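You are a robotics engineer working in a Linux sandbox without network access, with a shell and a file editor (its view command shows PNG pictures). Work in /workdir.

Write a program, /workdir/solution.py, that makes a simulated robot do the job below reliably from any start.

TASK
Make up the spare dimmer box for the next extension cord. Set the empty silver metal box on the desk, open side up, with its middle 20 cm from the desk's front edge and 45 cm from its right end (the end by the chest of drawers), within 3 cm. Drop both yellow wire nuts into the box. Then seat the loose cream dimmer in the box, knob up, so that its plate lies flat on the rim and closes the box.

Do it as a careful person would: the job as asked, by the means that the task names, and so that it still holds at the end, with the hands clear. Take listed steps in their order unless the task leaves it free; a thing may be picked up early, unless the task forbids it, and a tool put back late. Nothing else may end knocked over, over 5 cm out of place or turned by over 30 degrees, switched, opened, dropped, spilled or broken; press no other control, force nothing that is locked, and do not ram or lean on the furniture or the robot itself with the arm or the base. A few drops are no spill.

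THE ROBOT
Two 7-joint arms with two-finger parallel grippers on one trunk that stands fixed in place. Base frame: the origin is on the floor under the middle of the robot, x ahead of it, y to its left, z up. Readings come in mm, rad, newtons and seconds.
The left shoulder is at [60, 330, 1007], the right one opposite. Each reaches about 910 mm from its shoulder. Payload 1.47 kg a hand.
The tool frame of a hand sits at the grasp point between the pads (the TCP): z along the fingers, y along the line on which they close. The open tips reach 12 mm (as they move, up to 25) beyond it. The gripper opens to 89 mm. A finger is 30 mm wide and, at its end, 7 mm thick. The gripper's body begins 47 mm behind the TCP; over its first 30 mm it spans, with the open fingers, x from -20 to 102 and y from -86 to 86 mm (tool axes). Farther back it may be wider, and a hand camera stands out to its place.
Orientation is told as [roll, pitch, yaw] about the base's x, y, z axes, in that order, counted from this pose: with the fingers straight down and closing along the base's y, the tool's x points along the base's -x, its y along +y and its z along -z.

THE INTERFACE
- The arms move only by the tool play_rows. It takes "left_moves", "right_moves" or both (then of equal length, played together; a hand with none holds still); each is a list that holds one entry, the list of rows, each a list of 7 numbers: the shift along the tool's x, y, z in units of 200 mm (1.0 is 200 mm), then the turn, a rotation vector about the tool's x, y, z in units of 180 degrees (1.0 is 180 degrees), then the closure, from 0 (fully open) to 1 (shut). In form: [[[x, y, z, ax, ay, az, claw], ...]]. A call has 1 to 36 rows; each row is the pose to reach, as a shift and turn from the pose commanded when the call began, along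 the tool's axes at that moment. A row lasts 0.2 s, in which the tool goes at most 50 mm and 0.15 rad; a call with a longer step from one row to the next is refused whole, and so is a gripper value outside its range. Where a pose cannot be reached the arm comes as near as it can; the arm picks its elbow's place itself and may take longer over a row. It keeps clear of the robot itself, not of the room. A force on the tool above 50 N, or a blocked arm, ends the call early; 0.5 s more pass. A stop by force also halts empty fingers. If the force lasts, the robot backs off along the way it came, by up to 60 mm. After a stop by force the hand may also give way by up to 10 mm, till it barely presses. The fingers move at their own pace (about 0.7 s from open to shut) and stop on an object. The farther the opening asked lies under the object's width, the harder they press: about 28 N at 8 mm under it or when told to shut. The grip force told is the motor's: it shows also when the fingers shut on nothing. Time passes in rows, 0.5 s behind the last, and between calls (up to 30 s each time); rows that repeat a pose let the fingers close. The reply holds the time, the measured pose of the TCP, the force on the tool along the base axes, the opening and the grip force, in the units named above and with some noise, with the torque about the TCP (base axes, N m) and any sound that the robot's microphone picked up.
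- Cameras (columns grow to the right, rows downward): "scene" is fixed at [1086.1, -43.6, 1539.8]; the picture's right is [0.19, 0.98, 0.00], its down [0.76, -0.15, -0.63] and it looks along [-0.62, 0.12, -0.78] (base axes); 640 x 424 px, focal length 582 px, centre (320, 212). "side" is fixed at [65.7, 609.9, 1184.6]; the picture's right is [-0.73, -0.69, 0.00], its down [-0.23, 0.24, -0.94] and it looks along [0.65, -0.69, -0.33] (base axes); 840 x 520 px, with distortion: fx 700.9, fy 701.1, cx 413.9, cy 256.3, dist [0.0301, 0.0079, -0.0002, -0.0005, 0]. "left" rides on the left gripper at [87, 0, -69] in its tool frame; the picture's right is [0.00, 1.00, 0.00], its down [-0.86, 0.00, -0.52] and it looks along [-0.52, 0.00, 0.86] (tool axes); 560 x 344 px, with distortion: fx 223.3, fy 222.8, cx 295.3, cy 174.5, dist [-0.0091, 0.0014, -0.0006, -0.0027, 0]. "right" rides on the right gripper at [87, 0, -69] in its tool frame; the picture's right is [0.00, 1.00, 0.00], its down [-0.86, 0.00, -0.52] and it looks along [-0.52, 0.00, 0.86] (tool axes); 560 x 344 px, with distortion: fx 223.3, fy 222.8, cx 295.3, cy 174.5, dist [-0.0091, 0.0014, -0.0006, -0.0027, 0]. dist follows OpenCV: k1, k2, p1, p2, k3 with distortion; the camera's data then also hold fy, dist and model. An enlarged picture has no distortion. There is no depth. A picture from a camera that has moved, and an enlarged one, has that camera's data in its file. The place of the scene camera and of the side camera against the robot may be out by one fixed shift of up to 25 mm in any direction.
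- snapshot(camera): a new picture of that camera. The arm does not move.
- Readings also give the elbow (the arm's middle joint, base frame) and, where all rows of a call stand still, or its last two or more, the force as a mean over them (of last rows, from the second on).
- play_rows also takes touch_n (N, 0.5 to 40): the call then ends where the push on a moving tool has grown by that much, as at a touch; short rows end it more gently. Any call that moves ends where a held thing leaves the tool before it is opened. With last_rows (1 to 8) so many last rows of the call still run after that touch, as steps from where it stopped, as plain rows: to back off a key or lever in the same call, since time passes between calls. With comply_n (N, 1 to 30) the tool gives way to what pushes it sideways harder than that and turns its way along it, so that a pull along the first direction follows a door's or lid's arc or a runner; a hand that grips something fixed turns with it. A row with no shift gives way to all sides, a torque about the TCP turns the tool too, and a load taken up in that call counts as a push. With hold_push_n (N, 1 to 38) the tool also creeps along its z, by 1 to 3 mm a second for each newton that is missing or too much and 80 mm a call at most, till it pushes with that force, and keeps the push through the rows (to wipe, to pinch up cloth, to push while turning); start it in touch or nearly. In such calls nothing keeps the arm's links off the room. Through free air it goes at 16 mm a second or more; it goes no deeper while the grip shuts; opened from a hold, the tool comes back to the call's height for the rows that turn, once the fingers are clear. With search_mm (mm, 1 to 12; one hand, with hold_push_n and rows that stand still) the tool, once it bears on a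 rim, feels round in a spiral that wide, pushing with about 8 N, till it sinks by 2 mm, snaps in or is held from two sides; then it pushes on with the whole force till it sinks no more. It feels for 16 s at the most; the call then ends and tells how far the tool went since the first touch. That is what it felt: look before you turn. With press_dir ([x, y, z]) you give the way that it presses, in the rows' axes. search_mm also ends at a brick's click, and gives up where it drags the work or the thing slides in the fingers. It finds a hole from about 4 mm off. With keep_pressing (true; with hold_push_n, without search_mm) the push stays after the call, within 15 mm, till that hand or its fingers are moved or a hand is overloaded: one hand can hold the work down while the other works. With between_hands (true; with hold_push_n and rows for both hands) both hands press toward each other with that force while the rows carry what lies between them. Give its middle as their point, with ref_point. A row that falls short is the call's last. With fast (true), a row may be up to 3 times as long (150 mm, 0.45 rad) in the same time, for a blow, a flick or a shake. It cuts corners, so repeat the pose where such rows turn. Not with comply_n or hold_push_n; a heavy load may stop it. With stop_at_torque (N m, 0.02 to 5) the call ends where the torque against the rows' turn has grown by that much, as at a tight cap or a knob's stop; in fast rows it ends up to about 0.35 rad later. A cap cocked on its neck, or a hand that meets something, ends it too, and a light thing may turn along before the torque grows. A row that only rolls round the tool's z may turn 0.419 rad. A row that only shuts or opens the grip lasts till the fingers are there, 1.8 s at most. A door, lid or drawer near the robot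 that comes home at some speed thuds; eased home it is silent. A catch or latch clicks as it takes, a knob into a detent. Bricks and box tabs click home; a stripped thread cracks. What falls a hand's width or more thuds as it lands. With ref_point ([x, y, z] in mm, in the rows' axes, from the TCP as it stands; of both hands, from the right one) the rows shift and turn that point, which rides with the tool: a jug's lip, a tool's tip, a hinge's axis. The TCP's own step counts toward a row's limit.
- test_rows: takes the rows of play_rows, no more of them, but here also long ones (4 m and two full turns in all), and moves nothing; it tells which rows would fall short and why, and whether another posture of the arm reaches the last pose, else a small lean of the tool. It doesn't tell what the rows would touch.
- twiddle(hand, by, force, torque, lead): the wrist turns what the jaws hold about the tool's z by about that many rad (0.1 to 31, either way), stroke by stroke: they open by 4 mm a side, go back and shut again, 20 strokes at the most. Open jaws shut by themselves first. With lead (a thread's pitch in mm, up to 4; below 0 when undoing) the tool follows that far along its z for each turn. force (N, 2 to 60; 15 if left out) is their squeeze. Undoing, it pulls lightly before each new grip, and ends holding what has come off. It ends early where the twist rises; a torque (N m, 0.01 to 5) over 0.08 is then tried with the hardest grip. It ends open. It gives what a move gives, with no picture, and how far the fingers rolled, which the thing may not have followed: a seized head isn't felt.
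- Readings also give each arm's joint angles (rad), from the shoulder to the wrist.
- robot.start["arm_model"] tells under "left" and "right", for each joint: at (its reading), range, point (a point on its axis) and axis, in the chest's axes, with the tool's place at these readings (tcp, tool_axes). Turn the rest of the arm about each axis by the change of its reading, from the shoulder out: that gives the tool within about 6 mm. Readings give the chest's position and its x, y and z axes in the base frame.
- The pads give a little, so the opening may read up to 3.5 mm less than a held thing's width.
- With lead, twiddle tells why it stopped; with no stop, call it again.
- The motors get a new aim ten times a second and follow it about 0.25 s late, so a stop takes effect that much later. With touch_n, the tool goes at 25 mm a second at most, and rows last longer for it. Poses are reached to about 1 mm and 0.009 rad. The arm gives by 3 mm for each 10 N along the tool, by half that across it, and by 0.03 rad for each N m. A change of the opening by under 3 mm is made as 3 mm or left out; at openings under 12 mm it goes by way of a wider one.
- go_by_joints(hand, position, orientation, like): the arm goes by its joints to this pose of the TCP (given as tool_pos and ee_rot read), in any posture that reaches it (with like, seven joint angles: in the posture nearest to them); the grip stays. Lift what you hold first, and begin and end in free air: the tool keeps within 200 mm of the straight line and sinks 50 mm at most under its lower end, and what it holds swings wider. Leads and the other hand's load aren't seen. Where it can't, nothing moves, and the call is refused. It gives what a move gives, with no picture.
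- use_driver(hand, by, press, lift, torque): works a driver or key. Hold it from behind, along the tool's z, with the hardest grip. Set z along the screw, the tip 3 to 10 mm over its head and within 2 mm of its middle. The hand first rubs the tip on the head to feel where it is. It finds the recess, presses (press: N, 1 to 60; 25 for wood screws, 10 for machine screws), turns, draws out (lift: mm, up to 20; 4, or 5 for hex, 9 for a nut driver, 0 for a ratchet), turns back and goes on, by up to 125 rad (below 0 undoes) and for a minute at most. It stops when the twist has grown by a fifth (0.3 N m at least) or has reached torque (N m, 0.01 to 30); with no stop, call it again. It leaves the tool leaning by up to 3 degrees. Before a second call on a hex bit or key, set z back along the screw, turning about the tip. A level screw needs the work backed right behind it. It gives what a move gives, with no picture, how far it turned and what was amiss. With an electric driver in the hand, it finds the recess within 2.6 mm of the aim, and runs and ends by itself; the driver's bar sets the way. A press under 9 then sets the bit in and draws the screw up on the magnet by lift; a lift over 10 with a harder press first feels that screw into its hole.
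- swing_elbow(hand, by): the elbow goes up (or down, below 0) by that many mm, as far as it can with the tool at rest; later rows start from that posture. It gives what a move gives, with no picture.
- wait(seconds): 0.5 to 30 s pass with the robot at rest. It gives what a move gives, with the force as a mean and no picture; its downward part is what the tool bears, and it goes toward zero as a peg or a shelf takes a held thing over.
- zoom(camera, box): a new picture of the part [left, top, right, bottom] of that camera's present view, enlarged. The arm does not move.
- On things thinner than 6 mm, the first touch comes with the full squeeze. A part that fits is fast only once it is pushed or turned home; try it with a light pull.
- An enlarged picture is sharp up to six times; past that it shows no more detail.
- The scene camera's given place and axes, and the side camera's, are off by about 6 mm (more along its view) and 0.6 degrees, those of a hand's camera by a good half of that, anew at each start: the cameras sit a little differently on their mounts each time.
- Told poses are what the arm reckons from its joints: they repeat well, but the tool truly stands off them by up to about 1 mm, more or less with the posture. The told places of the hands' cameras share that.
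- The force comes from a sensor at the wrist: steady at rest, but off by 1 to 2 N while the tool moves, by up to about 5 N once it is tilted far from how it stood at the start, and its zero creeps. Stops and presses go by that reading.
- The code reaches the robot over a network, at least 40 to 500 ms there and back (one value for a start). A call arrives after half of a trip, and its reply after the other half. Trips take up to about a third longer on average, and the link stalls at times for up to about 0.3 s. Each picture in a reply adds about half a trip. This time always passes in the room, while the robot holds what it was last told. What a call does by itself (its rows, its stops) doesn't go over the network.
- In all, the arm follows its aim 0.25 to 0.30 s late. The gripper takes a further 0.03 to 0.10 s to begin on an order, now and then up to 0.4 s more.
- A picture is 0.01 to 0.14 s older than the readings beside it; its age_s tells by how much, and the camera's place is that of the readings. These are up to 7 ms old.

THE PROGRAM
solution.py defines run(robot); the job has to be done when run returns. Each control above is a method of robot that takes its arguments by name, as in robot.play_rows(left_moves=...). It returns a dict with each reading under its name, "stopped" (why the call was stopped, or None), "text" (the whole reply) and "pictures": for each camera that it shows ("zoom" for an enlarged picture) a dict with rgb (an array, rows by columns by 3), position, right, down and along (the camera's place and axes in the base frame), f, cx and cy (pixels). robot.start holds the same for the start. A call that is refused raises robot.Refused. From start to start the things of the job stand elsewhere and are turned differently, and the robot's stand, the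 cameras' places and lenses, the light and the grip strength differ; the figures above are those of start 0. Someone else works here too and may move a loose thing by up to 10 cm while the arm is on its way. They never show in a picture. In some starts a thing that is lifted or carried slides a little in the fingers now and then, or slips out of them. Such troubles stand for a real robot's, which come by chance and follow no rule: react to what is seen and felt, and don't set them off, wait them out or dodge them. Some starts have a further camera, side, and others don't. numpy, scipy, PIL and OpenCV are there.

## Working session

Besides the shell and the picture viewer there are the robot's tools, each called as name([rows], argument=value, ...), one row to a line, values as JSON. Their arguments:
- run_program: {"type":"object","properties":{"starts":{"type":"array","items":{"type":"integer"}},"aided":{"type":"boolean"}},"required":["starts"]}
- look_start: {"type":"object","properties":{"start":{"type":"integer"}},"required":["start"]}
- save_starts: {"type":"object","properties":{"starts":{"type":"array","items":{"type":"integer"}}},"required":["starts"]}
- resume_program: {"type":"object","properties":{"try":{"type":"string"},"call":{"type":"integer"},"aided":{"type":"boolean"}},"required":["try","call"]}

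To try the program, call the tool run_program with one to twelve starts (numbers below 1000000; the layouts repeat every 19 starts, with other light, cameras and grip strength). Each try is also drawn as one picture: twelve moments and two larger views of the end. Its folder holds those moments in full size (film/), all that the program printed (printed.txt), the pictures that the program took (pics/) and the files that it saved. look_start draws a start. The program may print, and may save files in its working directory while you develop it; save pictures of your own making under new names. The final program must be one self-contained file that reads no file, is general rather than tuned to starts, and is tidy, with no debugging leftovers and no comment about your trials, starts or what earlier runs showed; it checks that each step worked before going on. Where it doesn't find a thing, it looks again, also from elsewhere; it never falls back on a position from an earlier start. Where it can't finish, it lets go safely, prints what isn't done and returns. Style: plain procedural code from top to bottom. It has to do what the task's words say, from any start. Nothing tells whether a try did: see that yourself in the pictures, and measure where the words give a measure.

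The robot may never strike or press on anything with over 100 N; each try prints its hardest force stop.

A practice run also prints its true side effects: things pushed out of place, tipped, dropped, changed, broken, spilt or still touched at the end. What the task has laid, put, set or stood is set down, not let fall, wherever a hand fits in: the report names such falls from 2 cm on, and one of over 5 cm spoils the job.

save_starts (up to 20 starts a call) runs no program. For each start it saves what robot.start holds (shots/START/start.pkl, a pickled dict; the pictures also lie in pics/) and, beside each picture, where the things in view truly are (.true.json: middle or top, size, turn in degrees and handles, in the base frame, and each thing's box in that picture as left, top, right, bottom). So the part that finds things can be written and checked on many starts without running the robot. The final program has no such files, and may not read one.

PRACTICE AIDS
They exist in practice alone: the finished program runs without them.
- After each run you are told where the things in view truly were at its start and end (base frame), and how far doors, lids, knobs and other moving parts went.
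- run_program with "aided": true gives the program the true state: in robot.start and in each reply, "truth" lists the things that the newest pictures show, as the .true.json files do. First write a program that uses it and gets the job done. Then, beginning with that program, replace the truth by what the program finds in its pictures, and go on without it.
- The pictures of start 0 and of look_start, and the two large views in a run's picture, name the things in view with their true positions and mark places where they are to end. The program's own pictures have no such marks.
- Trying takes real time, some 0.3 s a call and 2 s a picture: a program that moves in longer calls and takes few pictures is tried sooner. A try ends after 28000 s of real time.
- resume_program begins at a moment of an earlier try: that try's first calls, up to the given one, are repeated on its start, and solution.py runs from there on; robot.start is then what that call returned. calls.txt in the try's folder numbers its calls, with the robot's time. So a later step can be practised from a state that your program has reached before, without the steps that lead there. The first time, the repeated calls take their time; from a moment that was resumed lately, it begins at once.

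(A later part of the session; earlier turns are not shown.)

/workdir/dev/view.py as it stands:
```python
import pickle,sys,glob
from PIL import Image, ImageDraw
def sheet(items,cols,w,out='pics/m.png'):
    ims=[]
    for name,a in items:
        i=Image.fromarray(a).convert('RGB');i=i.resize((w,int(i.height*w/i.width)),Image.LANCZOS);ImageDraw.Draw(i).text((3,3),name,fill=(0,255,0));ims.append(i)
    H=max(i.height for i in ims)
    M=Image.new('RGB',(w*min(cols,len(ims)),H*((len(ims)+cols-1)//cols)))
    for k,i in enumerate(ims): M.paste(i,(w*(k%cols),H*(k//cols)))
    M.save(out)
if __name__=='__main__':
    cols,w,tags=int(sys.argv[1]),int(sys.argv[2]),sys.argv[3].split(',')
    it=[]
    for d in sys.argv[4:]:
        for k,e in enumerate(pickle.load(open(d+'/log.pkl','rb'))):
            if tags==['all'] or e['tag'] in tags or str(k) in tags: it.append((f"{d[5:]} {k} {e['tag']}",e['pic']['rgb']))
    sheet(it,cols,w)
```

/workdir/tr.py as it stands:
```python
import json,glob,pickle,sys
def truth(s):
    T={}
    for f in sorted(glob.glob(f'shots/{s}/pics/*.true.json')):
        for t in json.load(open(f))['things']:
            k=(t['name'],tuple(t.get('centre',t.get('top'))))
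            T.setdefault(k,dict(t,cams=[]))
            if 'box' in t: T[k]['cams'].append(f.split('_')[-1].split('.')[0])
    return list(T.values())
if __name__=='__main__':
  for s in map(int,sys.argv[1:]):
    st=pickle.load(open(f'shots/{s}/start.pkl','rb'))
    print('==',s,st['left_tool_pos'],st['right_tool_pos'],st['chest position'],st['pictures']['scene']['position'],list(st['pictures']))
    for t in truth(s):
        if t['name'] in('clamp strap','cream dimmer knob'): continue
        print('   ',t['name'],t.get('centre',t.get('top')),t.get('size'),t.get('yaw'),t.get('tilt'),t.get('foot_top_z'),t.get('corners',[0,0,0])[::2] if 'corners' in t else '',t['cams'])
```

View /workdir/pics/m.png

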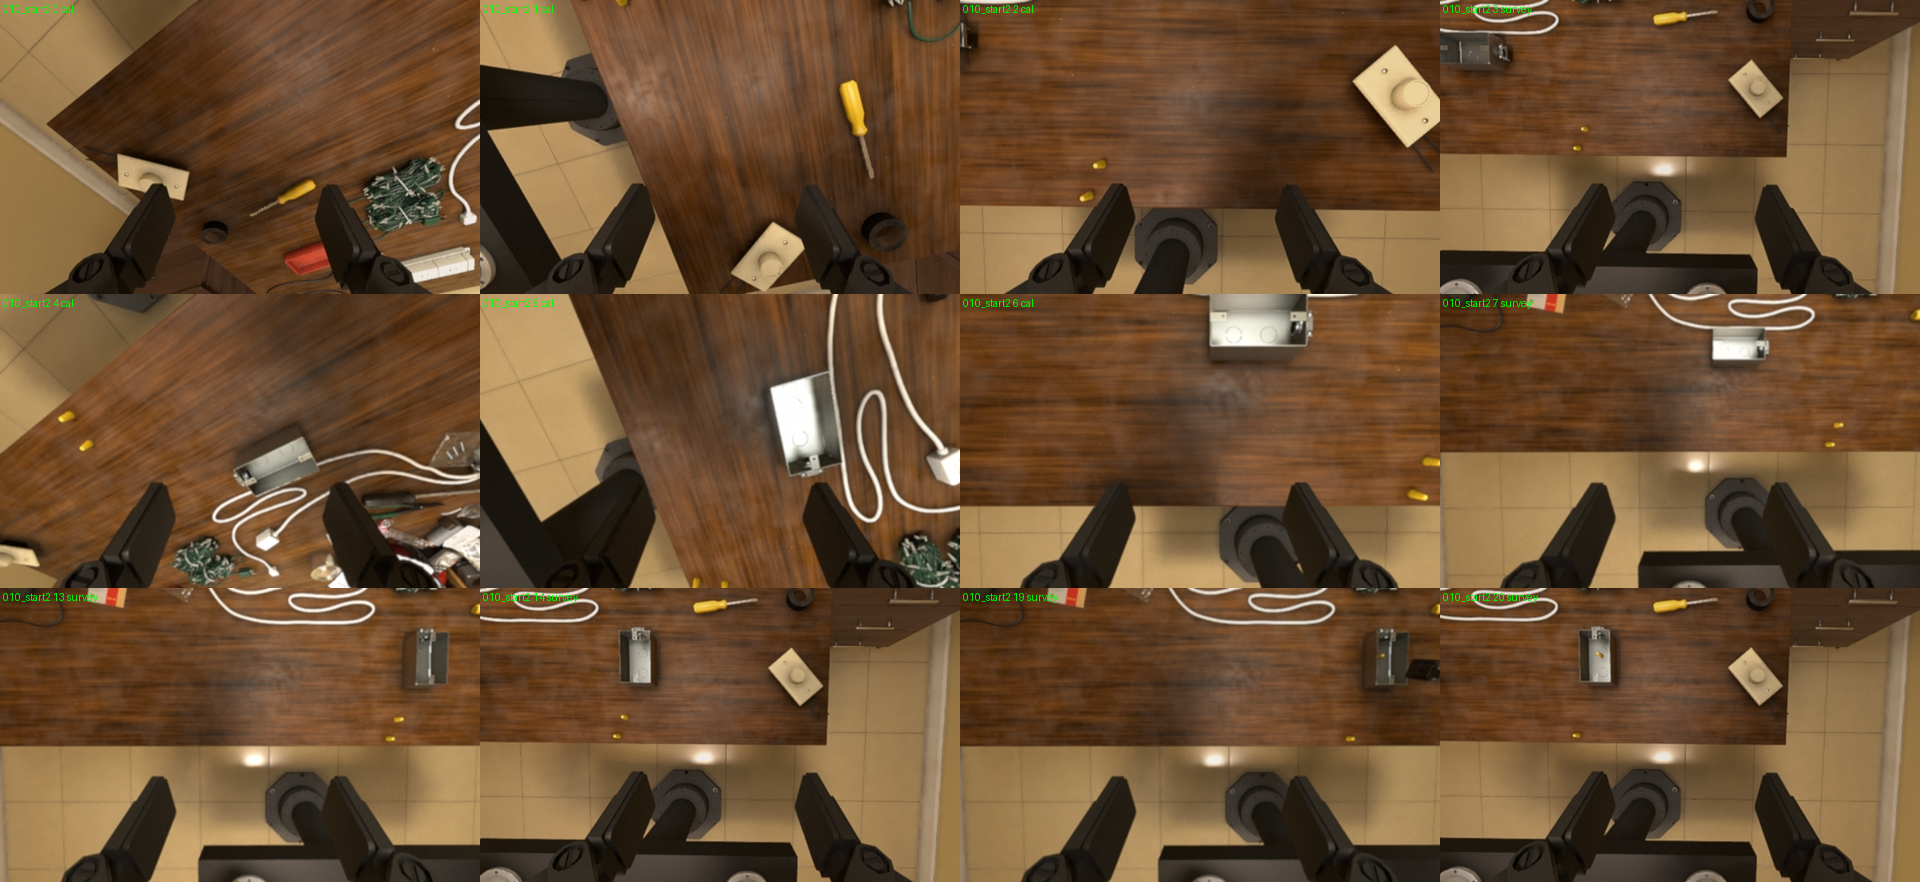

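```bash
cd /workdir && python3 dev/view.py 4 480 8,9,10,12,15,16,17,18,24,25,26,27,28,29,30,31,32,33,34 runs/010_start2
```

```text
(no output)
```

View /workdir/pics/m.png

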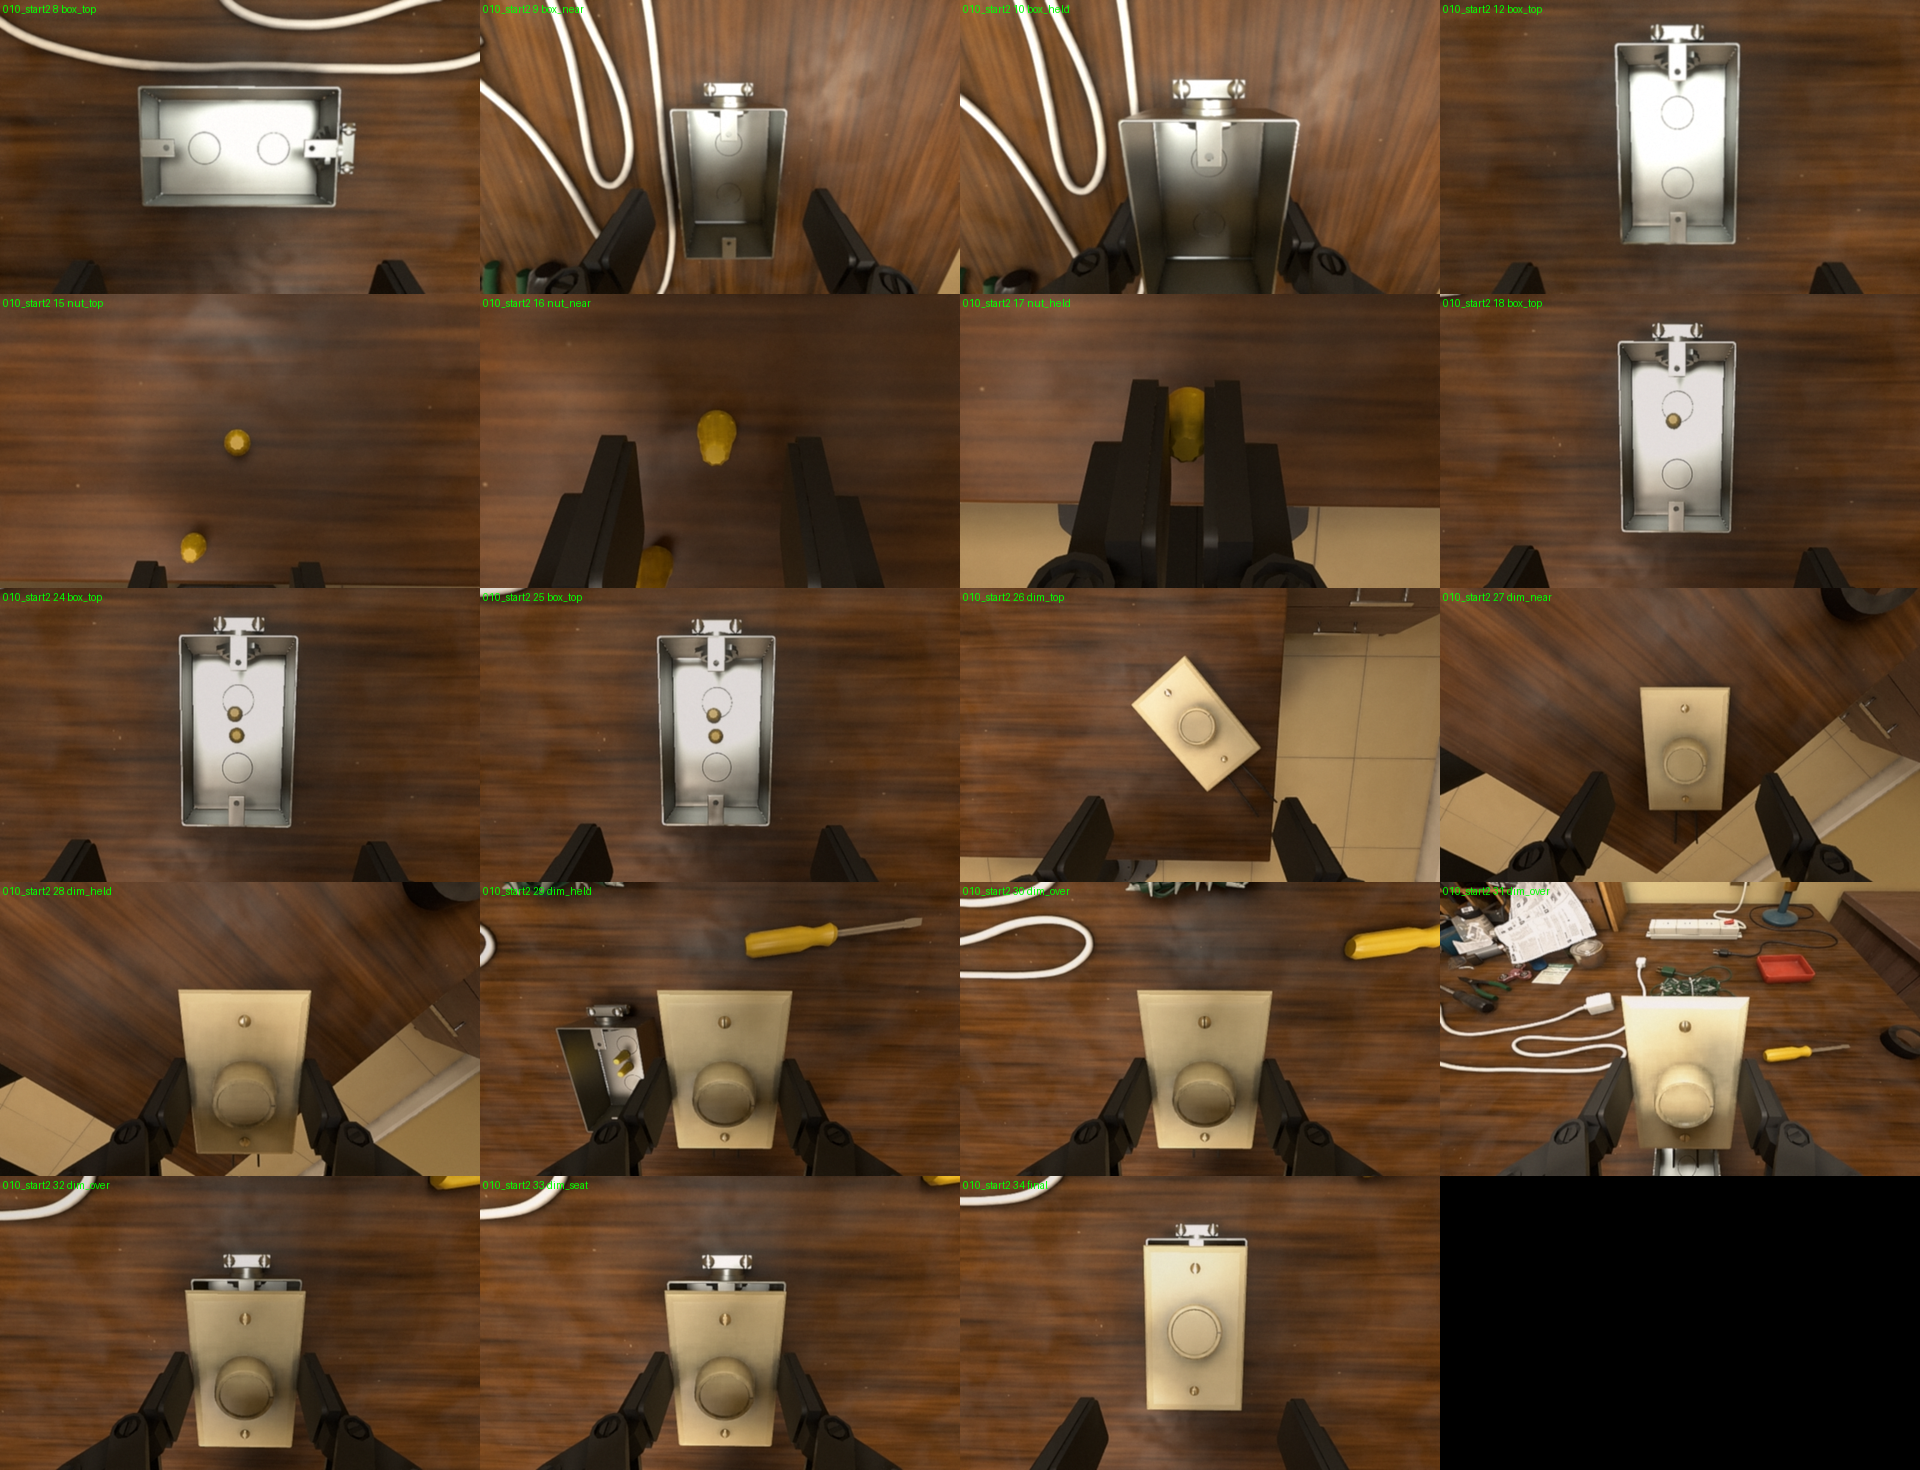

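```bash
cd /workdir && cat > dev/cal1.py <<'E'
import pickle,glob,cv2,numpy as np,time,itertools,sys
from scipy.spatial.transform import Rotation as Rot
from scipy.optimize import least_squares
np.set_printoptions(suppress=True,linewidth=200)
def cam(pic,m):
    A=np.c_[pic['right'],pic['down'],pic['along']]
    return pic['position']+A@m[:3],A@Rot.from_rotvec(m[3:6]/500).as_matrix()
def project(pic,m,P):
    C,A=cam(pic,m);d=(P-C)@A
    return d[...,:2]/np.maximum(d[...,2:],1)*pic['f']+[pic['cx'],pic['cy']]
def hit(pic,m,uv,z):
    C,A=cam(pic,m);d=np.c_[(uv-[pic['cx'],pic['cy']])/pic['f'],np.ones(len(uv))]@A.T
    return C+d*((z-C[2])/d[:,2:])
def wood(rgb):
    r,g,b=cv2.GaussianBlur(rgb.astype(np.float32),(0,0),1.0).transpose(2,0,1)+2
    return (r>1.3*g)&(r>30)
OFF=float(sys.argv[1]) if len(sys.argv)>1 else 0.5
def ortho(pic,m,G,img):
    uv=(project(pic,m,G)-OFF).astype(np.float32)
    return cv2.remap(img,uv[...,0],uv[...,1],cv2.INTER_LINEAR)
def calibrate(pics,y0,freez=True,verbose=False):
    m=np.zeros(7)
    for reach in (18,4,3):
        X,Y=np.meshgrid(np.arange(400,800,1.),np.arange(y0-300,y0+300,1.),indexing='ij')
        G=np.dstack([X,Y,np.full(X.shape,760+m[6])])
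        O=[];M=[]
        for p in pics:
            o=ortho(p,m,G,np.log(p['rgb'][...,0].astype(np.float32)+10))
            O.append(cv2.GaussianBlur(o,(0,0),1.2)-cv2.GaussianBlur(o,(0,0),5))
            M.append(cv2.erode((ortho(p,m,G,wood(p['rgb']).astype(np.float32))>0.5).astype(np.uint8),np.ones((13,13))))
        D=[]
        for i,j in itertools.combinations(range(len(pics)),2):
            a=[];b=[];W=[]
            for r in range(45,355,25):
                for c in range(55,545,35):
                    s=np.s_[r-22:r+23,c-32:c+33]
                    if (M[i][s]&M[j][s]).mean()<0.97: continue
                    n=cv2.matchTemplate(O[j][r-22-reach:r+23+reach,c-32-reach:c+33+reach],O[i][s],cv2.TM_CCOEFF_NORMED)
                    u,v=np.unravel_index(n.argmax(),n.shape)
                    if n[u,v]<0.6 or min(u,v)==0 or max(u,v)==2*reach: continue
                    g=np.array([n[u+1,v]-n[u-1,v],n[u,v+1]-n[u,v-1]])/2
                    x=(n[u+1,v+1]+n[u-1,v-1]-n[u+1,v-1]-n[u-1,v+1])/4
                    H=-np.array([[n[u+1,v]+n[u-1,v]-2*n[u,v],x],[x,n[u,v+1]+n[u,v-1]-2*n[u,v]]])
                    if np.linalg.eigvalsh(H)[0]<1e-4: continue
                    d=np.linalg.solve(H,g)+[u-reach,v-reach]
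                    a.append(G[r,c]);b.append(G[r,c]+[*d,0]);W.append(np.linalg.cholesky(H/0.15).T)
            if a: D.append((i,j,project(pics[i],m,np.array(a)),project(pics[j],m,np.array(b)),np.array(W)))
        def res(q):
            e=[np.einsum('nij,nj->ni',W,(hit(pics[i],q,a,760+q[6])-hit(pics[j],q,b,760+q[6]))[:,:2]).ravel() for i,j,a,b,W in D]
            return np.concatenate(e+[q[:6]*0.03,q[6:]*(0.01 if freez else 0.3)]+[q[6:]*0.3]*(0 if freez else 300))
        s=least_squares(res,m,loss='soft_l1',f_scale=0.3);m=s.x
        if verbose: print(reach,[(i,j,len(a)) for i,j,a,b,W in D],m.round(2),np.median(np.abs(s.fun)).round(3))
    return m,sum(len(d[2]) for d in D),np.median(np.abs(s.fun[:-307]))
if __name__=='__main__':
  out={}
  for d in sorted(glob.glob('runs/010*')):
    L=pickle.load(open(d+'/log.pkl','rb'))
    for h,y0 in (('right',-180),('left',280)):
        pics=[e['pic'] for e in L[:8] if e['hand']==h]
        t=time.time()
        m,n,r=calibrate(pics,y0)
        m2,n2,r2=calibrate(pics,y0,False)
        print(d,h,m.round(1),n,r.round(2),'|',m2.round(1),r2.round(2),round(time.time()-t,1))
        out[d,h]=m2
  pickle.dump(out,open('dev/mounts.pkl','wb'))
E
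python3 dev/cal1.py 0.5
```

```text
runs/010_start12 right [-2.4  0.2 -7.7  3.   0.6  0.6  1.4] 203 0.05 | [-1.9 -0.2 -6.3  3.1  0.4  0.3  0. ] 0.07 1.4
runs/010_start12 left [-0.8 -1.2 -8.5  0.5 -0.6  0.9  4.1] 374 0.08 | [-2.6 -2.2 -4.2  0.9  0.4  2.7  0.1] 0.11 1.9
runs/010_start14 right [-1.6 -0.   8.5 -2.5 -1.7 -1.4  0. ] 190 0.08 | [-1.6 -0.   8.5 -2.5 -1.7 -1.4  0. ] 0.08 1.3
runs/010_start14 left [ 2.8 -0.6  0.3 -1.  -2.7  0.3  3.1] 173 0.07 | [ 1.8 -1.3  3.5 -0.7 -2.3  1.9  0. ] 0.09 1.2
runs/010_start18 right [ 1.5  0.4 -5.5  0.5  1.3 -1.1  0.2] 306 0.04 | [ 1.5  0.3 -5.3  0.5  1.2 -1.2  0. ] 0.05 1.6
runs/010_start18 left [ 2.  -1.2 -1.   0.3  0.8 -2.2 -0.1] 141 nan | [ 2.  -1.1 -1.1  0.3  0.9 -2.2 -0. ] 0.09 1.2
runs/010_start2 right [ 1.8  1.5 -7.6 -2.1 -2.1 -3.1  6.1] 436 0.13 | [ 4.1  0.3 -1.7 -1.1 -3.1 -5.6  0.1] 0.19 2.0
runs/010_start2 left [-0.1 -0.8  6.7  4.3  0.8  1.4  0.1] 332 0.05 | [-0.1 -0.9  6.9  4.3  0.9  1.2  0. ] 0.05 1.8
runs/010_start3 right [ 1.3 -3.   3.2  7.4 -0.  -0.9 -5.2] 85 nan | [-0.4 -2.2 -1.9  6.   0.3  1.8 -0. ] 0.16 1.0
runs/010_start3 left [-2.4 -3.8 -0.1 -2.  -0.   4.4 -2.1] 279 0.09 | [-1.6 -3.4 -2.2 -2.4 -0.1  2.5 -0. ] 0.08 1.5
runs/010_start5 right [-1.2  1.6 -7.  -1.1  0.9 -0.2  1.3] 210 0.04 | [-0.8  1.2 -5.7 -1.   0.7 -0.4  0. ] 0.07 1.4
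runs/010_start5 left [ 2.9  3.3  0.9  0.3 -2.5  4.4  0.8] 346 0.04 | [ 3.1  2.9  1.9  0.2 -2.4  3.7  0. ] 0.05 1.8
runs/010_start6 right [-0.8  0.9 -4.7 -1.6  2.9 -3.9  1. ] 318 0.06 | [-0.5  0.6 -3.8 -1.5  2.7 -4.3  0. ] 0.07 1.6
runs/010_start6 left [ 3.2 -0.7  5.3  0.6 -0.7 -0.3 -2.1] 287 0.06 | [ 2.5  0.2  2.8  0.8 -0.6  1.3 -0. ] 0.08 1.6
runs/010_start7 right [ 1.7 -0.7 -8.  -1.4 -1.8  0.2  0.4] 336 0.07 | [ 1.8 -0.7 -7.6 -1.3 -1.9  0.1  0. ] 0.07 1.6
runs/010_start7 left [1.5 0.8 0.2 1.5 1.1 6.1 0.4] 358 0.06 | [1.7 0.7 0.7 1.5 1.1 5.8 0. ] 0.05 1.8
numpy/_core/fromnumeric.py:3860: RuntimeWarning: Mean of empty slice.
  return _methods._mean(a, axis=axis, dtype=dtype,
numpy/_core/_methods.py:144: RuntimeWarning: invalid value encountered in scalar divide
  ret = ret.dtype.type(ret / rcount)
```

```bash
cd /workdir && cat > dev/col.py <<'E'
import pickle,glob,cv2,numpy as np,sys
sys.argv=sys.argv[:1]
from cal1 import *
M=pickle.load(open('dev/mounts.pkl','rb'))
def samp(e,m,P):
    uv=(project(e['pic'],m,np.array(P,float))-0.5).astype(np.float32)
    ok=(uv[:,0]>0)&(uv[:,0]<559)&(uv[:,1]>0)&(uv[:,1]<343)
    if not ok.any(): return None
    uv=uv[ok]
    return cv2.remap(e['pic']['rgb'],uv[None,:,0],uv[None,:,1],cv2.INTER_LINEAR)[0].astype(float)
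def f(c):
    if c is None: return '-'
    c=np.median(c,0); return '%3d,%3d,%3d'%tuple(c)
rng=np.random.default_rng(0)
for d in sorted(glob.glob('runs/010*')):
    L=pickle.load(open(d+'/log.pkl','rb'))
    top=[t for e in L for t in e['truth'] if t['name']=='desk front strip'][0]['top']
    fr=top[0]-140
    for h in('right','left'):
        m=M[d,h];s=d[9:]+h[0]
        seen=set()
        for e in L:
            if e['hand']!=h or e['tag'] in seen: continue
            seen.add(e['tag'])
            y=e['pic']['position'][1]
            if e['tag']=='survey':
                s+=' wood '+f(samp(e,m,np.c_[rng.uniform(fr+10,fr+200,500),rng.uniform(y-100,y+300,500),np.full(500,760)]))
                s+=' floor '+f(samp(e,m,np.c_[rng.uniform(fr-30,fr-10,500),rng.uniform(y-400,y+400,500),np.full(500,760)]))
            if e['tag'] in('survey','nut_top'):
                n=[t['centre'] for t in e['truth'] if 'nut' in t['name']]
                if n: s+=' nut '+f(samp(e,m,n[:1]))
            if e['tag'] in('survey','dim_held'):
                n=[t['centre'] for t in e['truth'] if t['name']=='cream dimmer']
                if n: s+=' dim '+f(samp(e,m,n[0]+rng.uniform(-25,25,(100,3))*[1,1,0]+[0,0,13]))
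        print(s)
E
cd /workdir && PYTHONPATH=dev python3 dev/col.py; python3 dev/view.py 4 480 3,7 runs/010_start*
```

```text
Traceback (most recent call last):
  File "/workdir/dev/col.py", line 1, in <module>
    import pickle,glob,cv2,numpy as np,sys
ModuleNotFoundError: No module named 'cv2'
```

View /workdir/pics/m.png

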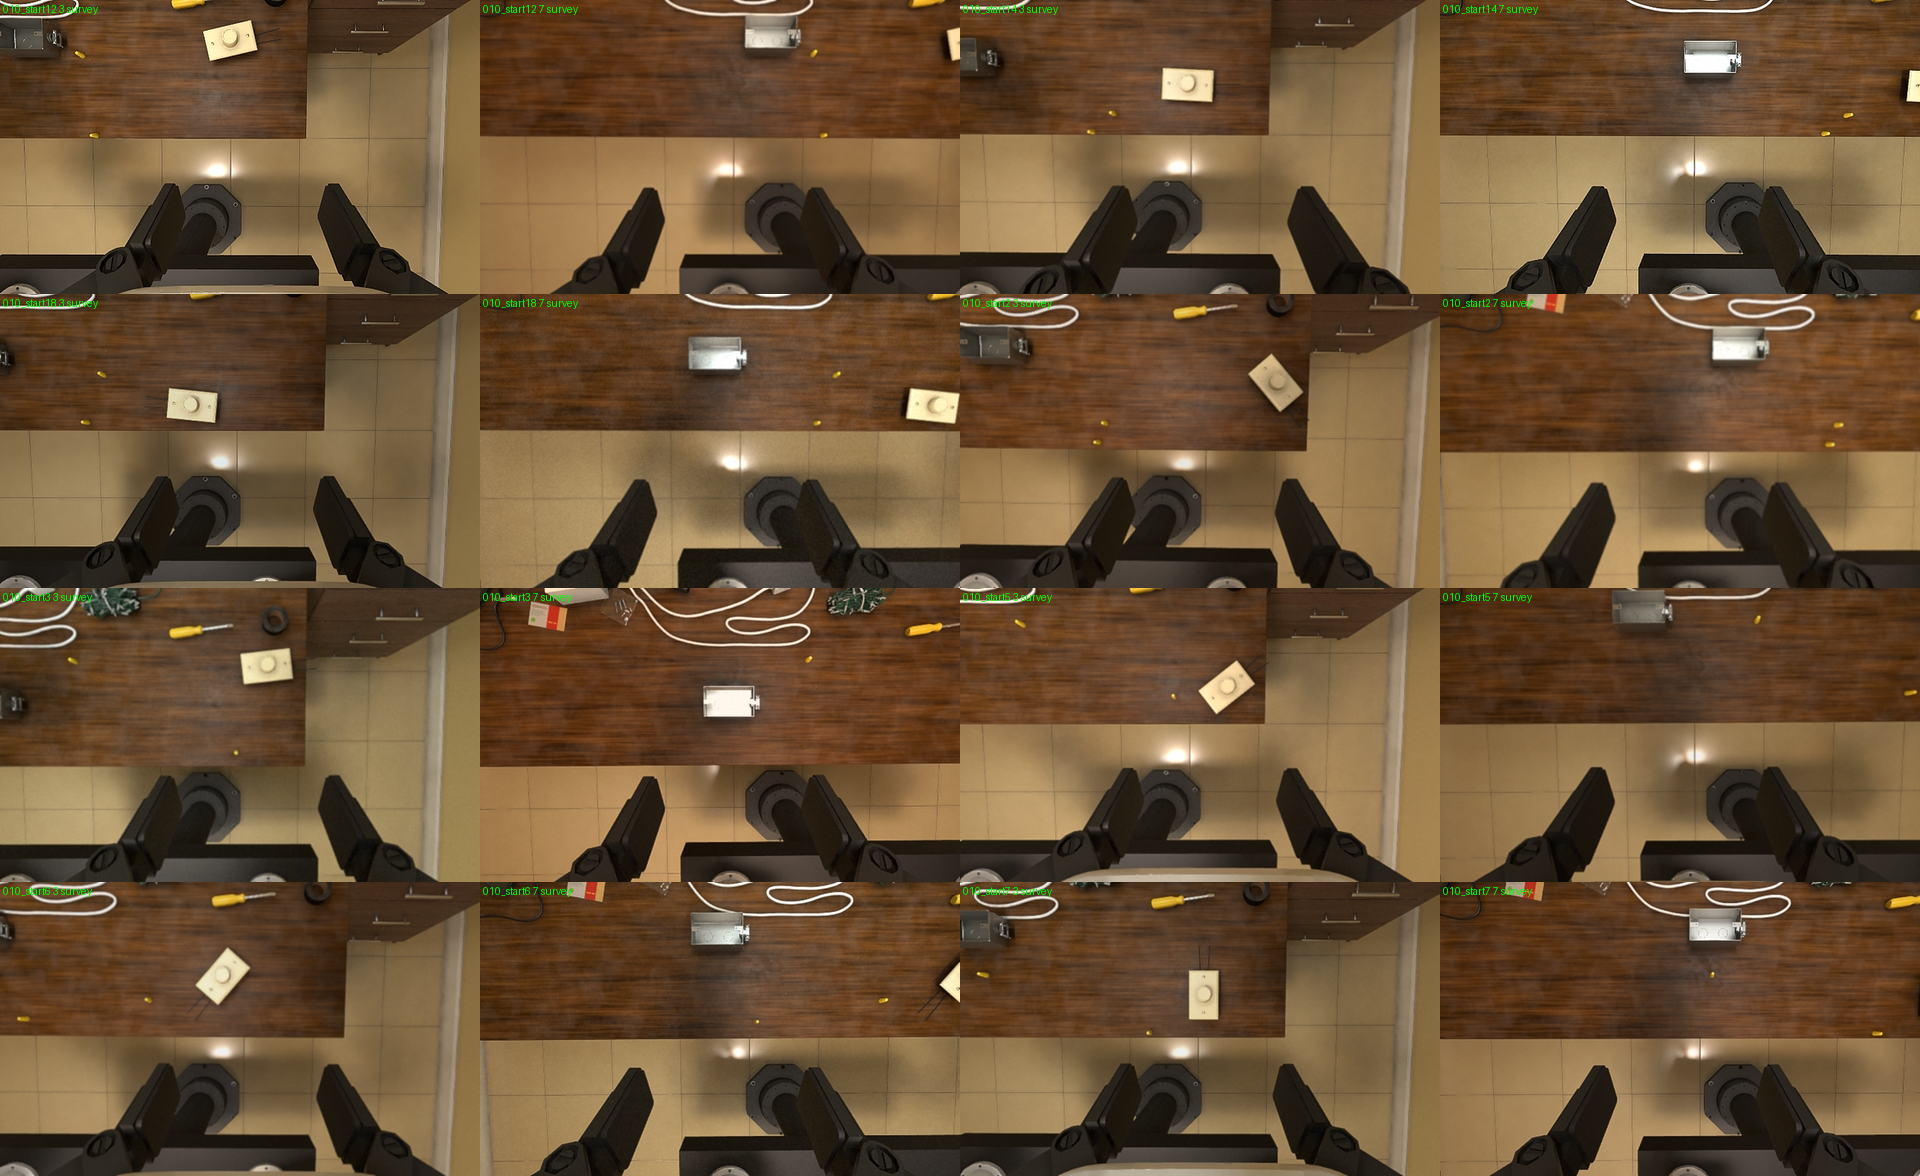

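```bash
cd /workdir && python3 dev/col.py
```

```text
start12r wood 107, 76, 52 floor 159,130, 87 nut 197,155, 32 dim 241,218,167 dim 188,167,121
start12l wood  93, 60, 38 floor 154,117, 74 nut 204,156, 35 dim - nut 210,166, 84
start14r wood 105, 72, 49 floor 153,124, 83 nut 175,133, 21 dim 241,220,176 nut - dim 189,161,113
start14l wood  95, 67, 46 floor 165,139, 95 nut 219,179, 42 dim - nut 214,177, 75
start18r wood  90, 63, 43 floor 134,111, 75 nut 156,121, 19 dim 214,200,160 dim  70, 54, 25
start18l wood  90, 59, 36 floor 157,128, 85 nut 205,166, 42 dim 245,224,171 nut 182,151, 66
start2r wood 106, 72, 47 floor 135,105, 66 nut 183,144, 39 dim 173,148,108 nut 199,159, 73 dim 123,102, 69
start2l wood  91, 59, 36 floor 158,125, 78 nut 215,168, 37 dim -
start3r wood 104, 76, 53 floor 100, 83, 52 nut 160,131, 26 dim 221,204,156 nut - dim 183,163,116
start3l wood  97, 59, 36 floor 109, 80, 46 nut 218,162, 36 dim - nut 215,168, 87
start5r wood 108, 75, 53 floor 159,128, 86 nut 217,171, 44 dim 237,207,156 nut - dim 158,132, 92
start5l wood  79, 51, 32 floor 143,114, 73 nut 199,156, 33 dim - nut 181,148, 80
start6r wood  98, 67, 45 floor 131,103, 67 nut 166,127, 21 dim 231,216,176 nut - dim 113, 96, 67
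start6l wood  84, 55, 35 floor 148,120, 78 nut 252,222,129 dim - nut 176,142, 59
start7r wood  96, 67, 45 floor 131,104, 67 nut 176,138, 25 dim 218,198,154 nut - dim 157,134, 92
start7l wood  84, 53, 34 floor 151,120, 79 nut 190,151, 48 dim - nut 182,146, 69
```

```bash
cd /workdir && python3 tr.py 0 | cut -c1-170; python3 - <<'E'
import sys; sys.path.insert(0,'.')
from tr import truth
for s in range(19):
    T=truth(s)
    top=[t for t in T if t['name']=='desk front strip'][0]['top']; fr,ri=top[0]-140,top[1]-870
    print(s,fr,ri,[(t['name'][:3],int(t['centre'][0]),int(t['centre'][1]),int(t['yaw']) if t['name'][0]=='c' else '') for t in sorted(T,key=lambda t:t['name']) if t['name'] in ('galvanized metal box','cream dimmer','yellow wire nut')])
E
```

```text
== 0 [449.6, 233.1, 1034.8] [430.1, -171.3, 1067.8] [-0.1, 0.2, 1007.1] [1086.1  -43.6 1539.8] ['scene', 'right', 'left', 'side']
    galvanized metal box [682.0, 225.0, 780.0] [128.0, 68.0, 41.0] -90.0 0 [760.0, 801.0]  ['left', 'right', 'scene', 'side']
    desk front strip [600.0, 450.0, 760.0] [1600.0, 250.0] -90.0 None None  []
    yellow wire nut [677.0, 327.0, 769.0] [11.0, 11.0, 18.0] -146.0 0 [760.0, 778.0]  ['left', 'scene', 'side']
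    yellow wire nut [467.0, -262.0, 769.0] [11.0, 11.0, 18.0] 0.0 0 [760.0, 778.0]  ['right', 'scene', 'side']
    cream dimmer [652.0, -223.0, 773.0] [114.0, 69.0, 26.0] -171.0 0 [760.0, 786.0]  ['left', 'right', 'scene', 'side']
    spare dimmer lead [722.0, -201.0, 762.0] None None None None [[771.0, -191.0, 761.0], [673.0, -212.0, 767.0]] ['left', 'scene', 'side']
    spare dimmer lead [725.0, -222.0, 762.0] None None None None [[775.0, -217.0, 761.0], [676.0, -227.0, 767.0]] ['left', 'scene', 'side']
0 460.0 -420.0 [('cre', 652, -223, -171), ('gal', 682, 225, ''), ('yel', 677, 327, ''), ('yel', 467, -262, '')]
1 410.0 -470.0 [('cre', 635, -387, -77), ('gal', 570, 327, ''), ('yel', 438, 42, ''), ('yel', 565, 98, '')]
2 460.0 -520.0 [('cre', 620, -431, 41), ('gal', 700, 213, ''), ('yel', 525, -26, ''), ('yel', 479, -7, '')]
3 410.0 -420.0 [('cre', 650, -321, 97), ('gal', 563, 323, ''), ('yel', 667, 139, ''), ('yel', 447, -249, '')]
4 460.0 -520.0 [('cre', 657, -375, 6), ('gal', 640, 383, ''), ('yel', 517, -41, ''), ('yel', 504, -3, '')]
5 510.0 -420.0 [('cre', 596, -321, 128), ('gal', 761, 431, ''), ('yel', 750, 170, ''), ('yel', 578, -194, '')]
6 460.0 -520.0 [('cre', 604, -220, -41), ('gal', 705, 344, ''), ('yel', 502, 261, ''), ('yel', 550, -39, '')]
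7 460.0 -470.0 [('cre', 563, -267, 180), ('gal', 715, 261, ''), ('yel', 615, 271, ''), ('yel', 473, -132, '')]
8 460.0 -520.0 [('cre', 669, -278, -4), ('gal', 655, 365, ''), ('yel', 493, 258, ''), ('yel', 470, -170, '')]
9 460.0 -470.0 [('cre', 582, -389, -27), ('gal', 657, 190, ''), ('yel', 522, 144, ''), ('yel', 472, -330, '')]
10 510.0 -470.0 [('cre', 601, -225, 112), ('gal', 696, 219, ''), ('yel', 557, -38, ''), ('yel', 611, 64, '')]
11 460.0 -420.0 [('cre', 515, -204, 111), ('gal', 619, 401, ''), ('yel', 644, 202, ''), ('yel', 700, -231, '')]
12 510.0 -420.0 [('cre', 738, -233, 103), ('gal', 743, 233, ''), ('yel', 712, 131, ''), ('yel', 517, 102, '')]
13 510.0 -470.0 [('cre', 571, -285, 126), ('gal', 722, 193, ''), ('yel', 698, 293, ''), ('yel', 736, 91, '')]
14 510.0 -420.0 [('cre', 623, -227, 87), ('gal', 682, 276, ''), ('yel', 517, 4, ''), ('yel', 561, -48, '')]
15 410.0 -520.0 [('cre', 590, -359, -39), ('gal', 560, 126, ''), ('yel', 672, 145, ''), ('yel', 479, -195, '')]
16 510.0 -420.0 [('cre', 618, -153, 43), ('gal', 736, 269, ''), ('yel', 558, 4, ''), ('yel', 519, 182, '')]
17 410.0 -420.0 [('cre', 575, -228, -15), ('gal', 600, 311, ''), ('yel', 430, 142, ''), ('yel', 488, -15, '')]
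18 510.0 -470.0 [('cre', 569, -149, -96), ('gal', 680, 352, ''), ('yel', 530, 115, ''), ('yel', 645, 71, '')]
```

View /workdir/start0/pics/000_scene.png

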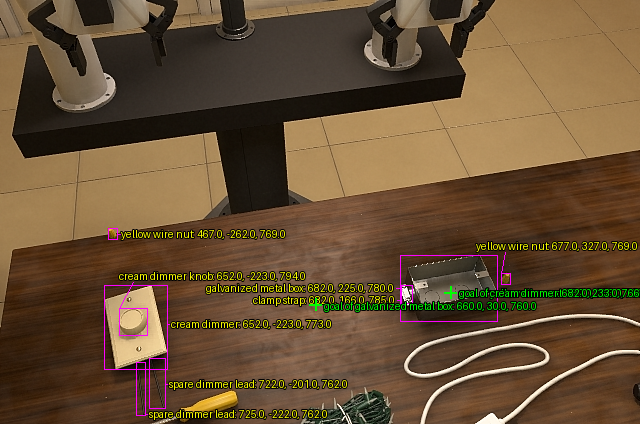

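```bash
cd /workdir && cat > dev/vis.py <<'E'
import cv2
import numpy as np
from scipy.ndimage import gaussian_filter1d
from scipy.optimize import least_squares
from scipy.spatial.transform import Rotation as Rot
DESK=760.0
RIM=DESK+41
BOX=np.array([56.0,34.0]); PLATE=np.array([57.0,34.5])

def make_view(pic, mount, gain):
    A = np.c_[pic['right'], pic['down'], pic['along']]
    return dict(rgb=(pic['rgb'] * gain).astype(np.float32), at=pic['position'] + A @ mount[:3],
                axes=A @ Rot.from_rotvec(mount[3:6] / 500).as_matrix(), f=pic['f'], centre=np.array([pic['cx'], pic['cy']]) - 0.5)

def project(view, points):
    d = (points - view['at']) @ view['axes']
    return d[..., :2] / np.maximum(d[..., 2:], 1) * view['f'] + view['centre']

def sample(view, points):
    uv = project(view, points).astype(np.float32)
    return cv2.remap(view['rgb'], uv[..., 0], uv[..., 1], cv2.INTER_LINEAR)

def level(xy, z, yaw):
    return np.array([xy[0], xy[1], z]), Rot.from_euler('z', yaw).as_matrix()

def grid(frame, xs, ys, z=0.0):
    X, Y = np.meshgrid(xs, ys, indexing='ij')
    return frame[0] + np.dstack([X, Y, np.full(X.shape, z)]) @ frame[1].T

def ramp(x, lo, hi):
    return np.clip((x - lo) / (hi - lo), 0, 1)

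def steel(c):
    return ramp(c[..., 2] / (c[..., 0] + 4), 0.62, 0.82)

def cream(c):
    r, g, b = np.moveaxis(c, -1, 0)
    return ramp(g / (r + 4), 0.72, 0.80) * ramp(g, 50, 90) * ramp(b / (g + 1), 0.96, 0.88) * ramp(b / (g + 1), 0.4, 0.55)

def spot(view, colour, half, z, centre, span):
    xs, ys = np.arange(-span[0], span[0], 2.0), np.arange(-span[1], span[1], 2.0)
    G = grid(level(centre, z, 0), xs, ys)
    mask = colour(cv2.GaussianBlur(sample(view, G), (0, 0), 0.7)).astype(np.float32)
    k = np.arange(-80, 81, 2.0)
    best = (-1, None)
    for yaw in np.radians(np.arange(-90, 90, 4)):
        out = (np.abs(grid(level((0, 0), 0, -yaw), k, k)[..., :2]) - half).max(-1)
        inside, ring = out < 0, (out > 1) & (out < 9)
        score = cv2.filter2D(mask, -1, inside / inside.sum() - ring / ring.sum(), borderType=cv2.BORDER_CONSTANT)
        i = np.unravel_index(score.argmax(), score.shape)
        if score[i] > best[0]:
            best = (score[i], level(G[i], z, yaw))
    return best

def fit(view, frame, half, passes, free, dbg=None):
    t = np.linspace(-0.88, 0.88, 23)
    normal = np.repeat([[1, 0, 0], [-1, 0, 0], [0, 1, 0], [0, -1, 0]], len(t), axis=0)
    along = np.abs(normal[:, [1, 0, 2]])
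    base = (normal + along * np.tile(t, 4)[:, None]) * [*half, 0]
    for feature, reach in passes:
        s = np.arange(-reach, reach, 0.1)
        line = base[:, None] + normal[:, None] * s[:, None]
        colours = sum(sample(view, frame[0] + (line + along[:, None] * k) @ frame[1].T) for k in np.linspace(-1.2, 1.2, 5)) / 5
        fall = -gaussian_filter1d(feature(colours), reach * 1.2, axis=1, order=1, mode='nearest')
        rays = frame[0] + line[np.arange(len(line)), fall.argmax(1)] @ frame[1].T - view['at']
        def moved(q):
            return frame[0] + q[:3], Rot.from_rotvec(q[3:6] / 50).as_matrix() @ frame[1]
        def miss(q):
            c, D = moved(q)
            hit = (view['at'] - c + rays * ((c - view['at']) @ D[:, 2] / (rays @ D[:, 2]))[:, None]) @ D
            return np.r_[((hit - base) * normal).sum(1) - q[6]]
        use = np.array([1, 1, 1, 1, 1, 1, 0] if free else [1, 1, 0, 0, 0, 1, 1], bool)
        def full(x):
            q = np.zeros(7); q[use] = x; return q
        r = least_squares(lambda x: miss(full(x)), np.zeros(use.sum()), loss='soft_l1', f_scale=0.1)
        r = least_squares(lambda x: miss(full(x)), r.x, loss='cauchy', f_scale=0.3)
        frame = moved(full(r.x))
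    if dbg is not None: dbg.update(uv=project(view, view['at'] + rays), res=r.fun, grow=full(r.x)[6])
    return frame, (np.abs(r.fun) < 0.5).reshape(4, -1).mean(1)
E
cat > dev/t1.py <<'E'
import pickle,glob,sys
from vis import *
from view import sheet
np.set_printoptions(suppress=True,linewidth=200,precision=2)
M=pickle.load(open('dev/mounts.pkl','rb'))
def load(d):
    L=pickle.load(open(d+'/log.pkl','rb'))
    top=[t for e in L for t in e['truth'] if t['name']=='desk front strip'][0]['top']
    G={}
    for h in('left','right'):
        cs=[]
        for e in [e for e in L[:8] if e['hand']==h]:
            v=make_view(e['pic'],M[d,h],1)
            c=sample(v,grid(level((0,0),DESK,0),np.arange(520,660,3.),np.arange(-400,500,3.))).reshape(-1,3)
            cs.append(c[(c[:,0]>40)&(c[:,0]>1.25*c[:,1])])
        c=np.median(np.concatenate(cs),0)
        G[h]=np.array([1.62,1,0.58])/(c/c[1])
    for e in L: e['view']=make_view(e['pic'],M[d,e['hand']],G[e['hand']]); e['front']=top[0]-140; e['right']=top[1]-870; e['gain']=G[e['hand']]
    return L
def tr(e,n):
    t=[t for t in e['truth'] if t['name']==n]
    if not t: return None
    t=t[0];a=np.radians(t['yaw']);c=np.array(t['centre'],float)
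    if 'box' in n: c[:2]-=8.4*np.array([np.cos(a),np.sin(a)])
    return c,t['yaw']
def yaw(f): return np.degrees(np.arctan2(f[1][1,0],f[1][0,0]))
def draw(e,dbg):
    im=cv2.resize(e['pic']['rgb'],None,fx=2,fy=2)
    for (u,v),r in zip(dbg['uv'],dbg['res']): cv2.circle(im,(int(u*2+1),int(v*2+1)),2,(0,255,0) if abs(r)<.5 else (255,0,255),-1)
    return im
if __name__=='__main__':
  for d in sorted(glob.glob('runs/010*')):
    L=load(d); print(d,L[0]['gain'],L[4]['gain'])
    for k,e in enumerate(L):
        v=e['view']
        t=tr(e,'galvanized metal box')
        if e['tag'] in('box_top','box_near') and (k<13 or L[k+1]['tag']=='dim_top') or k in (3,7):
            s,f=spot(v,steel,BOX,RIM,(e['front']+150,100),(200,600))
            o='  %d %s %s %.2f'%(k,e['tag'],e['hand'][0],s)
            if t is None: print(o,'none',f[0]);continue
            o+=f' {(f[0]-t[0])[:2].round(0)}'
            if k>7:
                dbg={}
                f,q=fit(v,f,BOX,[(steel,7),(lambda c:c[...,2],2)],False,dbg)
                o+=f" fit {(f[0]-t[0])[:2]} {(yaw(f)-t[1]+90)%180-90:.1f} {q} grow {dbg['grow']:.2f}"
            print(o)
E
time python3 dev/t1.py
```

```text
runs/010_start12 [1.08 1.   0.96] [1.03 1.   0.98]
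  3 survey r 0.27 [ 5. -3.]
  7 survey l 0.56 [-1. -1.]
  8 box_top l 0.77 [ 1. -1.] fit [-0.84 -0.55] -0.3 [0.87 1.   1.   1.  ] grow 0.13
  9 box_near l 0.19 [ 33. -53.] fit [ 33.38 -56.56] 68.2 [0.52 0.39 0.39 0.3 ] grow -0.71
  12 box_top l 0.72 [0. 1.] fit [-0.1   0.11] -0.7 [1. 1. 1. 1.] grow 0.12
  27 box_top r 0.71 [ 0. -1.] fit [0.17 0.44] -0.6 [1. 1. 1. 1.] grow -0.15
runs/010_start14 [1.04 1.   1.01] [1.11 1.   0.91]
  3 survey r 0.34 [ -64. -512.]
  7 survey l 0.70 [-2. -0.]
  8 box_top l 0.72 [ 2. -0.] fit [0.31 0.14] -0.4 [0.65 1.   1.   1.  ] grow -0.13
  9 box_near l 0.27 [  0. -18.] fit [  0.5  -18.75] -0.3 [0.22 0.35 0.87 0.87] grow -0.31
  12 box_top l 0.72 [2. 0.] fit [1.77 0.9 ] 0.0 [1.  0.7 1.  1. ] grow -0.19
  25 box_top r 0.80 [2. 2.] fit [2.58 0.94] 0.4 [1.   0.35 1.   1.  ] grow 0.10
runs/010_start18 [1.07 1.   0.99] [1.08 1.   0.98]
  3 survey r 0.33 [-114. -512.]
  7 survey l 0.76 [-2. -0.]
  8 box_top l 0.74 [ 0. -2.] fit [-0.22 -0.28] 0.0 [0.87 0.   1.   1.  ] grow 0.26
  9 box_near l 0.34 [  0. -28.] fit [  2.34 -25.9 ] 0.8 [0.22 0.26 0.26 0.43] grow -0.10
  12 box_top l 0.79 [0. 0.] fit [0.92 0.9 ] -0.1 [1.   0.26 1.   1.  ] grow 0.25
  25 box_top r 0.80 [2. 2.] fit [1.97 0.5 ] -0.1 [1.   0.22 1.   1.  ] grow -0.10
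runs/010_start2 [1.04 1.   0.98] [1.06 1.   1.01]
  3 survey r 0.34 [ 4. -3.]
  7 survey l 0.70 [0. 3.]
  8 box_top l 0.77 [ 0. -1.] fit [0.95 0.13] -0.1 [0.91 1.   1.   0.96] grow 0.25
  9 box_near l 0.37 [ 14. -41.] fit [ 14.56 -41.37] 89.7 [0.83 0.3  0.39 0.39] grow -0.41
  12 box_top l 0.79 [2. 0.] fit [1.5  0.68] 0.2 [1.   0.35 1.   1.  ] grow 0.16
  25 box_top r 0.73 [ 0. -2.] fit [ 0.48 -1.91] 0.4 [0.04 1.   1.   1.  ] grow 0.12
runs/010_start3 [1.15 1.   0.91] [1.   1.   1.02]
  3 survey r 0.12 [ 157. -171.]
  7 survey l 0.72 [-1. -1.]
  8 box_top l 0.75 [ 1. -1.] fit [-0.49 -1.22] 0.2 [0.91 1.   1.   0.87] grow 0.06
  9 box_near l 0.26 [ -1. -27.] fit [ -1.31 -27.4 ] 0.3 [0.26 0.39 0.83 0.91] grow -0.21
  12 box_top l 0.77 [2. 1.] fit [ 1.3  -0.19] 0.4 [0.96 0.39 1.   1.  ] grow 0.01
  27 box_top r 0.62 [2. 3.] fit [1.83 3.62] 0.4 [1.   0.3  1.   0.91] grow 0.20
runs/010_start5 [1.07 1.   0.94] [1.03 1.   1.02]
  3 survey r 0.08 [  31. -225.]
  7 survey l 0.65 [ 1. -3.]
  8 box_top l 0.74 [ 1. -1.] fit [-0.18 -0.96] -0.3 [0.91 0.35 1.   1.  ] grow 0.08
  9 box_near l 0.29 [  9. -35.] fit [  9.6  -34.28] -12.0 [0.13 0.48 0.39 0.3 ] grow -0.23
  12 box_top l 0.82 [ 0. -1.] fit [0.32 0.21] -0.1 [1.   0.48 1.   1.  ] grow 0.02
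  25 box_top r 0.72 [ 2. -3.] fit [ 1.79 -1.61] 0.1 [0.96 1.   1.   1.  ] grow 0.18
runs/010_start6 [1.06 1.   0.98] [1.08 1.   0.98]
  3 survey r 0.38 [-107. -572.]
  7 survey l 0.71 [-1. -0.]
  8 box_top l 0.75 [ 1. -0.] fit [-0.37  0.25] -0.0 [0.87 0.22 1.   1.  ] grow -0.01
  9 box_near l 0.33 [ 17. -56.] fit [ 16.83 -56.23] 43.6 [0.26 0.26 0.26 0.22] grow -0.37
  12 box_top l 0.79 [2. 0.] fit [1.68 0.98] 0.1 [0.96 0.48 1.   1.  ] grow 0.08
  27 box_top r 0.78 [0. 0.] fit [0.6  0.42] 0.1 [0.96 0.35 1.   1.  ] grow 0.35
runs/010_start7 [1.08 1.   0.95] [1.05 1.   0.96]
  3 survey r 0.25 [ -3. -47.]
  7 survey l 0.73 [-1. -1.]
  8 box_top l 0.79 [ 1. -3.] fit [ 0.68 -1.33] -0.5 [0.87 1.   0.91 1.  ] grow 0.14
  9 box_near l 0.36 [ -1. -29.] fit [  0.66 -26.54] -0.2 [0.17 0.52 0.78 0.87] grow 0.17
  12 box_top l 0.74 [1. 0.] fit [ 1.38 -0.94] 0.0 [1.   0.35 1.   1.  ] grow -0.02
  25 box_top r 0.74 [1. 0.] fit [1.14 0.11] 0.3 [1.   0.17 1.   0.96] grow 0.08
real	0m13.569s
user	0m13.257s
sys	0m0.423s
```

```bash
cd /workdir && cat > dev/t2.py <<'E'
from t1 import *
it=[]
for d,ks in (('runs/010_start18',(8,9,12)),('runs/010_start7',(9,25,8)),('runs/010_start3',(9,27,12))):
    L=load(d)
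    for k in ks:
        e=L[k];t=tr(e,'galvanized metal box');dbg={}
        f,q=fit(e['view'],level(t[0],RIM,np.radians(t[1])),BOX,[(steel,7),(lambda c:c[...,2],2)],False,dbg)
        it.append((f'{d} {k} {q}',draw(e,dbg)[:,200:920]))
sheet(it,3,560)
E
python3 dev/t2.py
```

```text
(no output)
```

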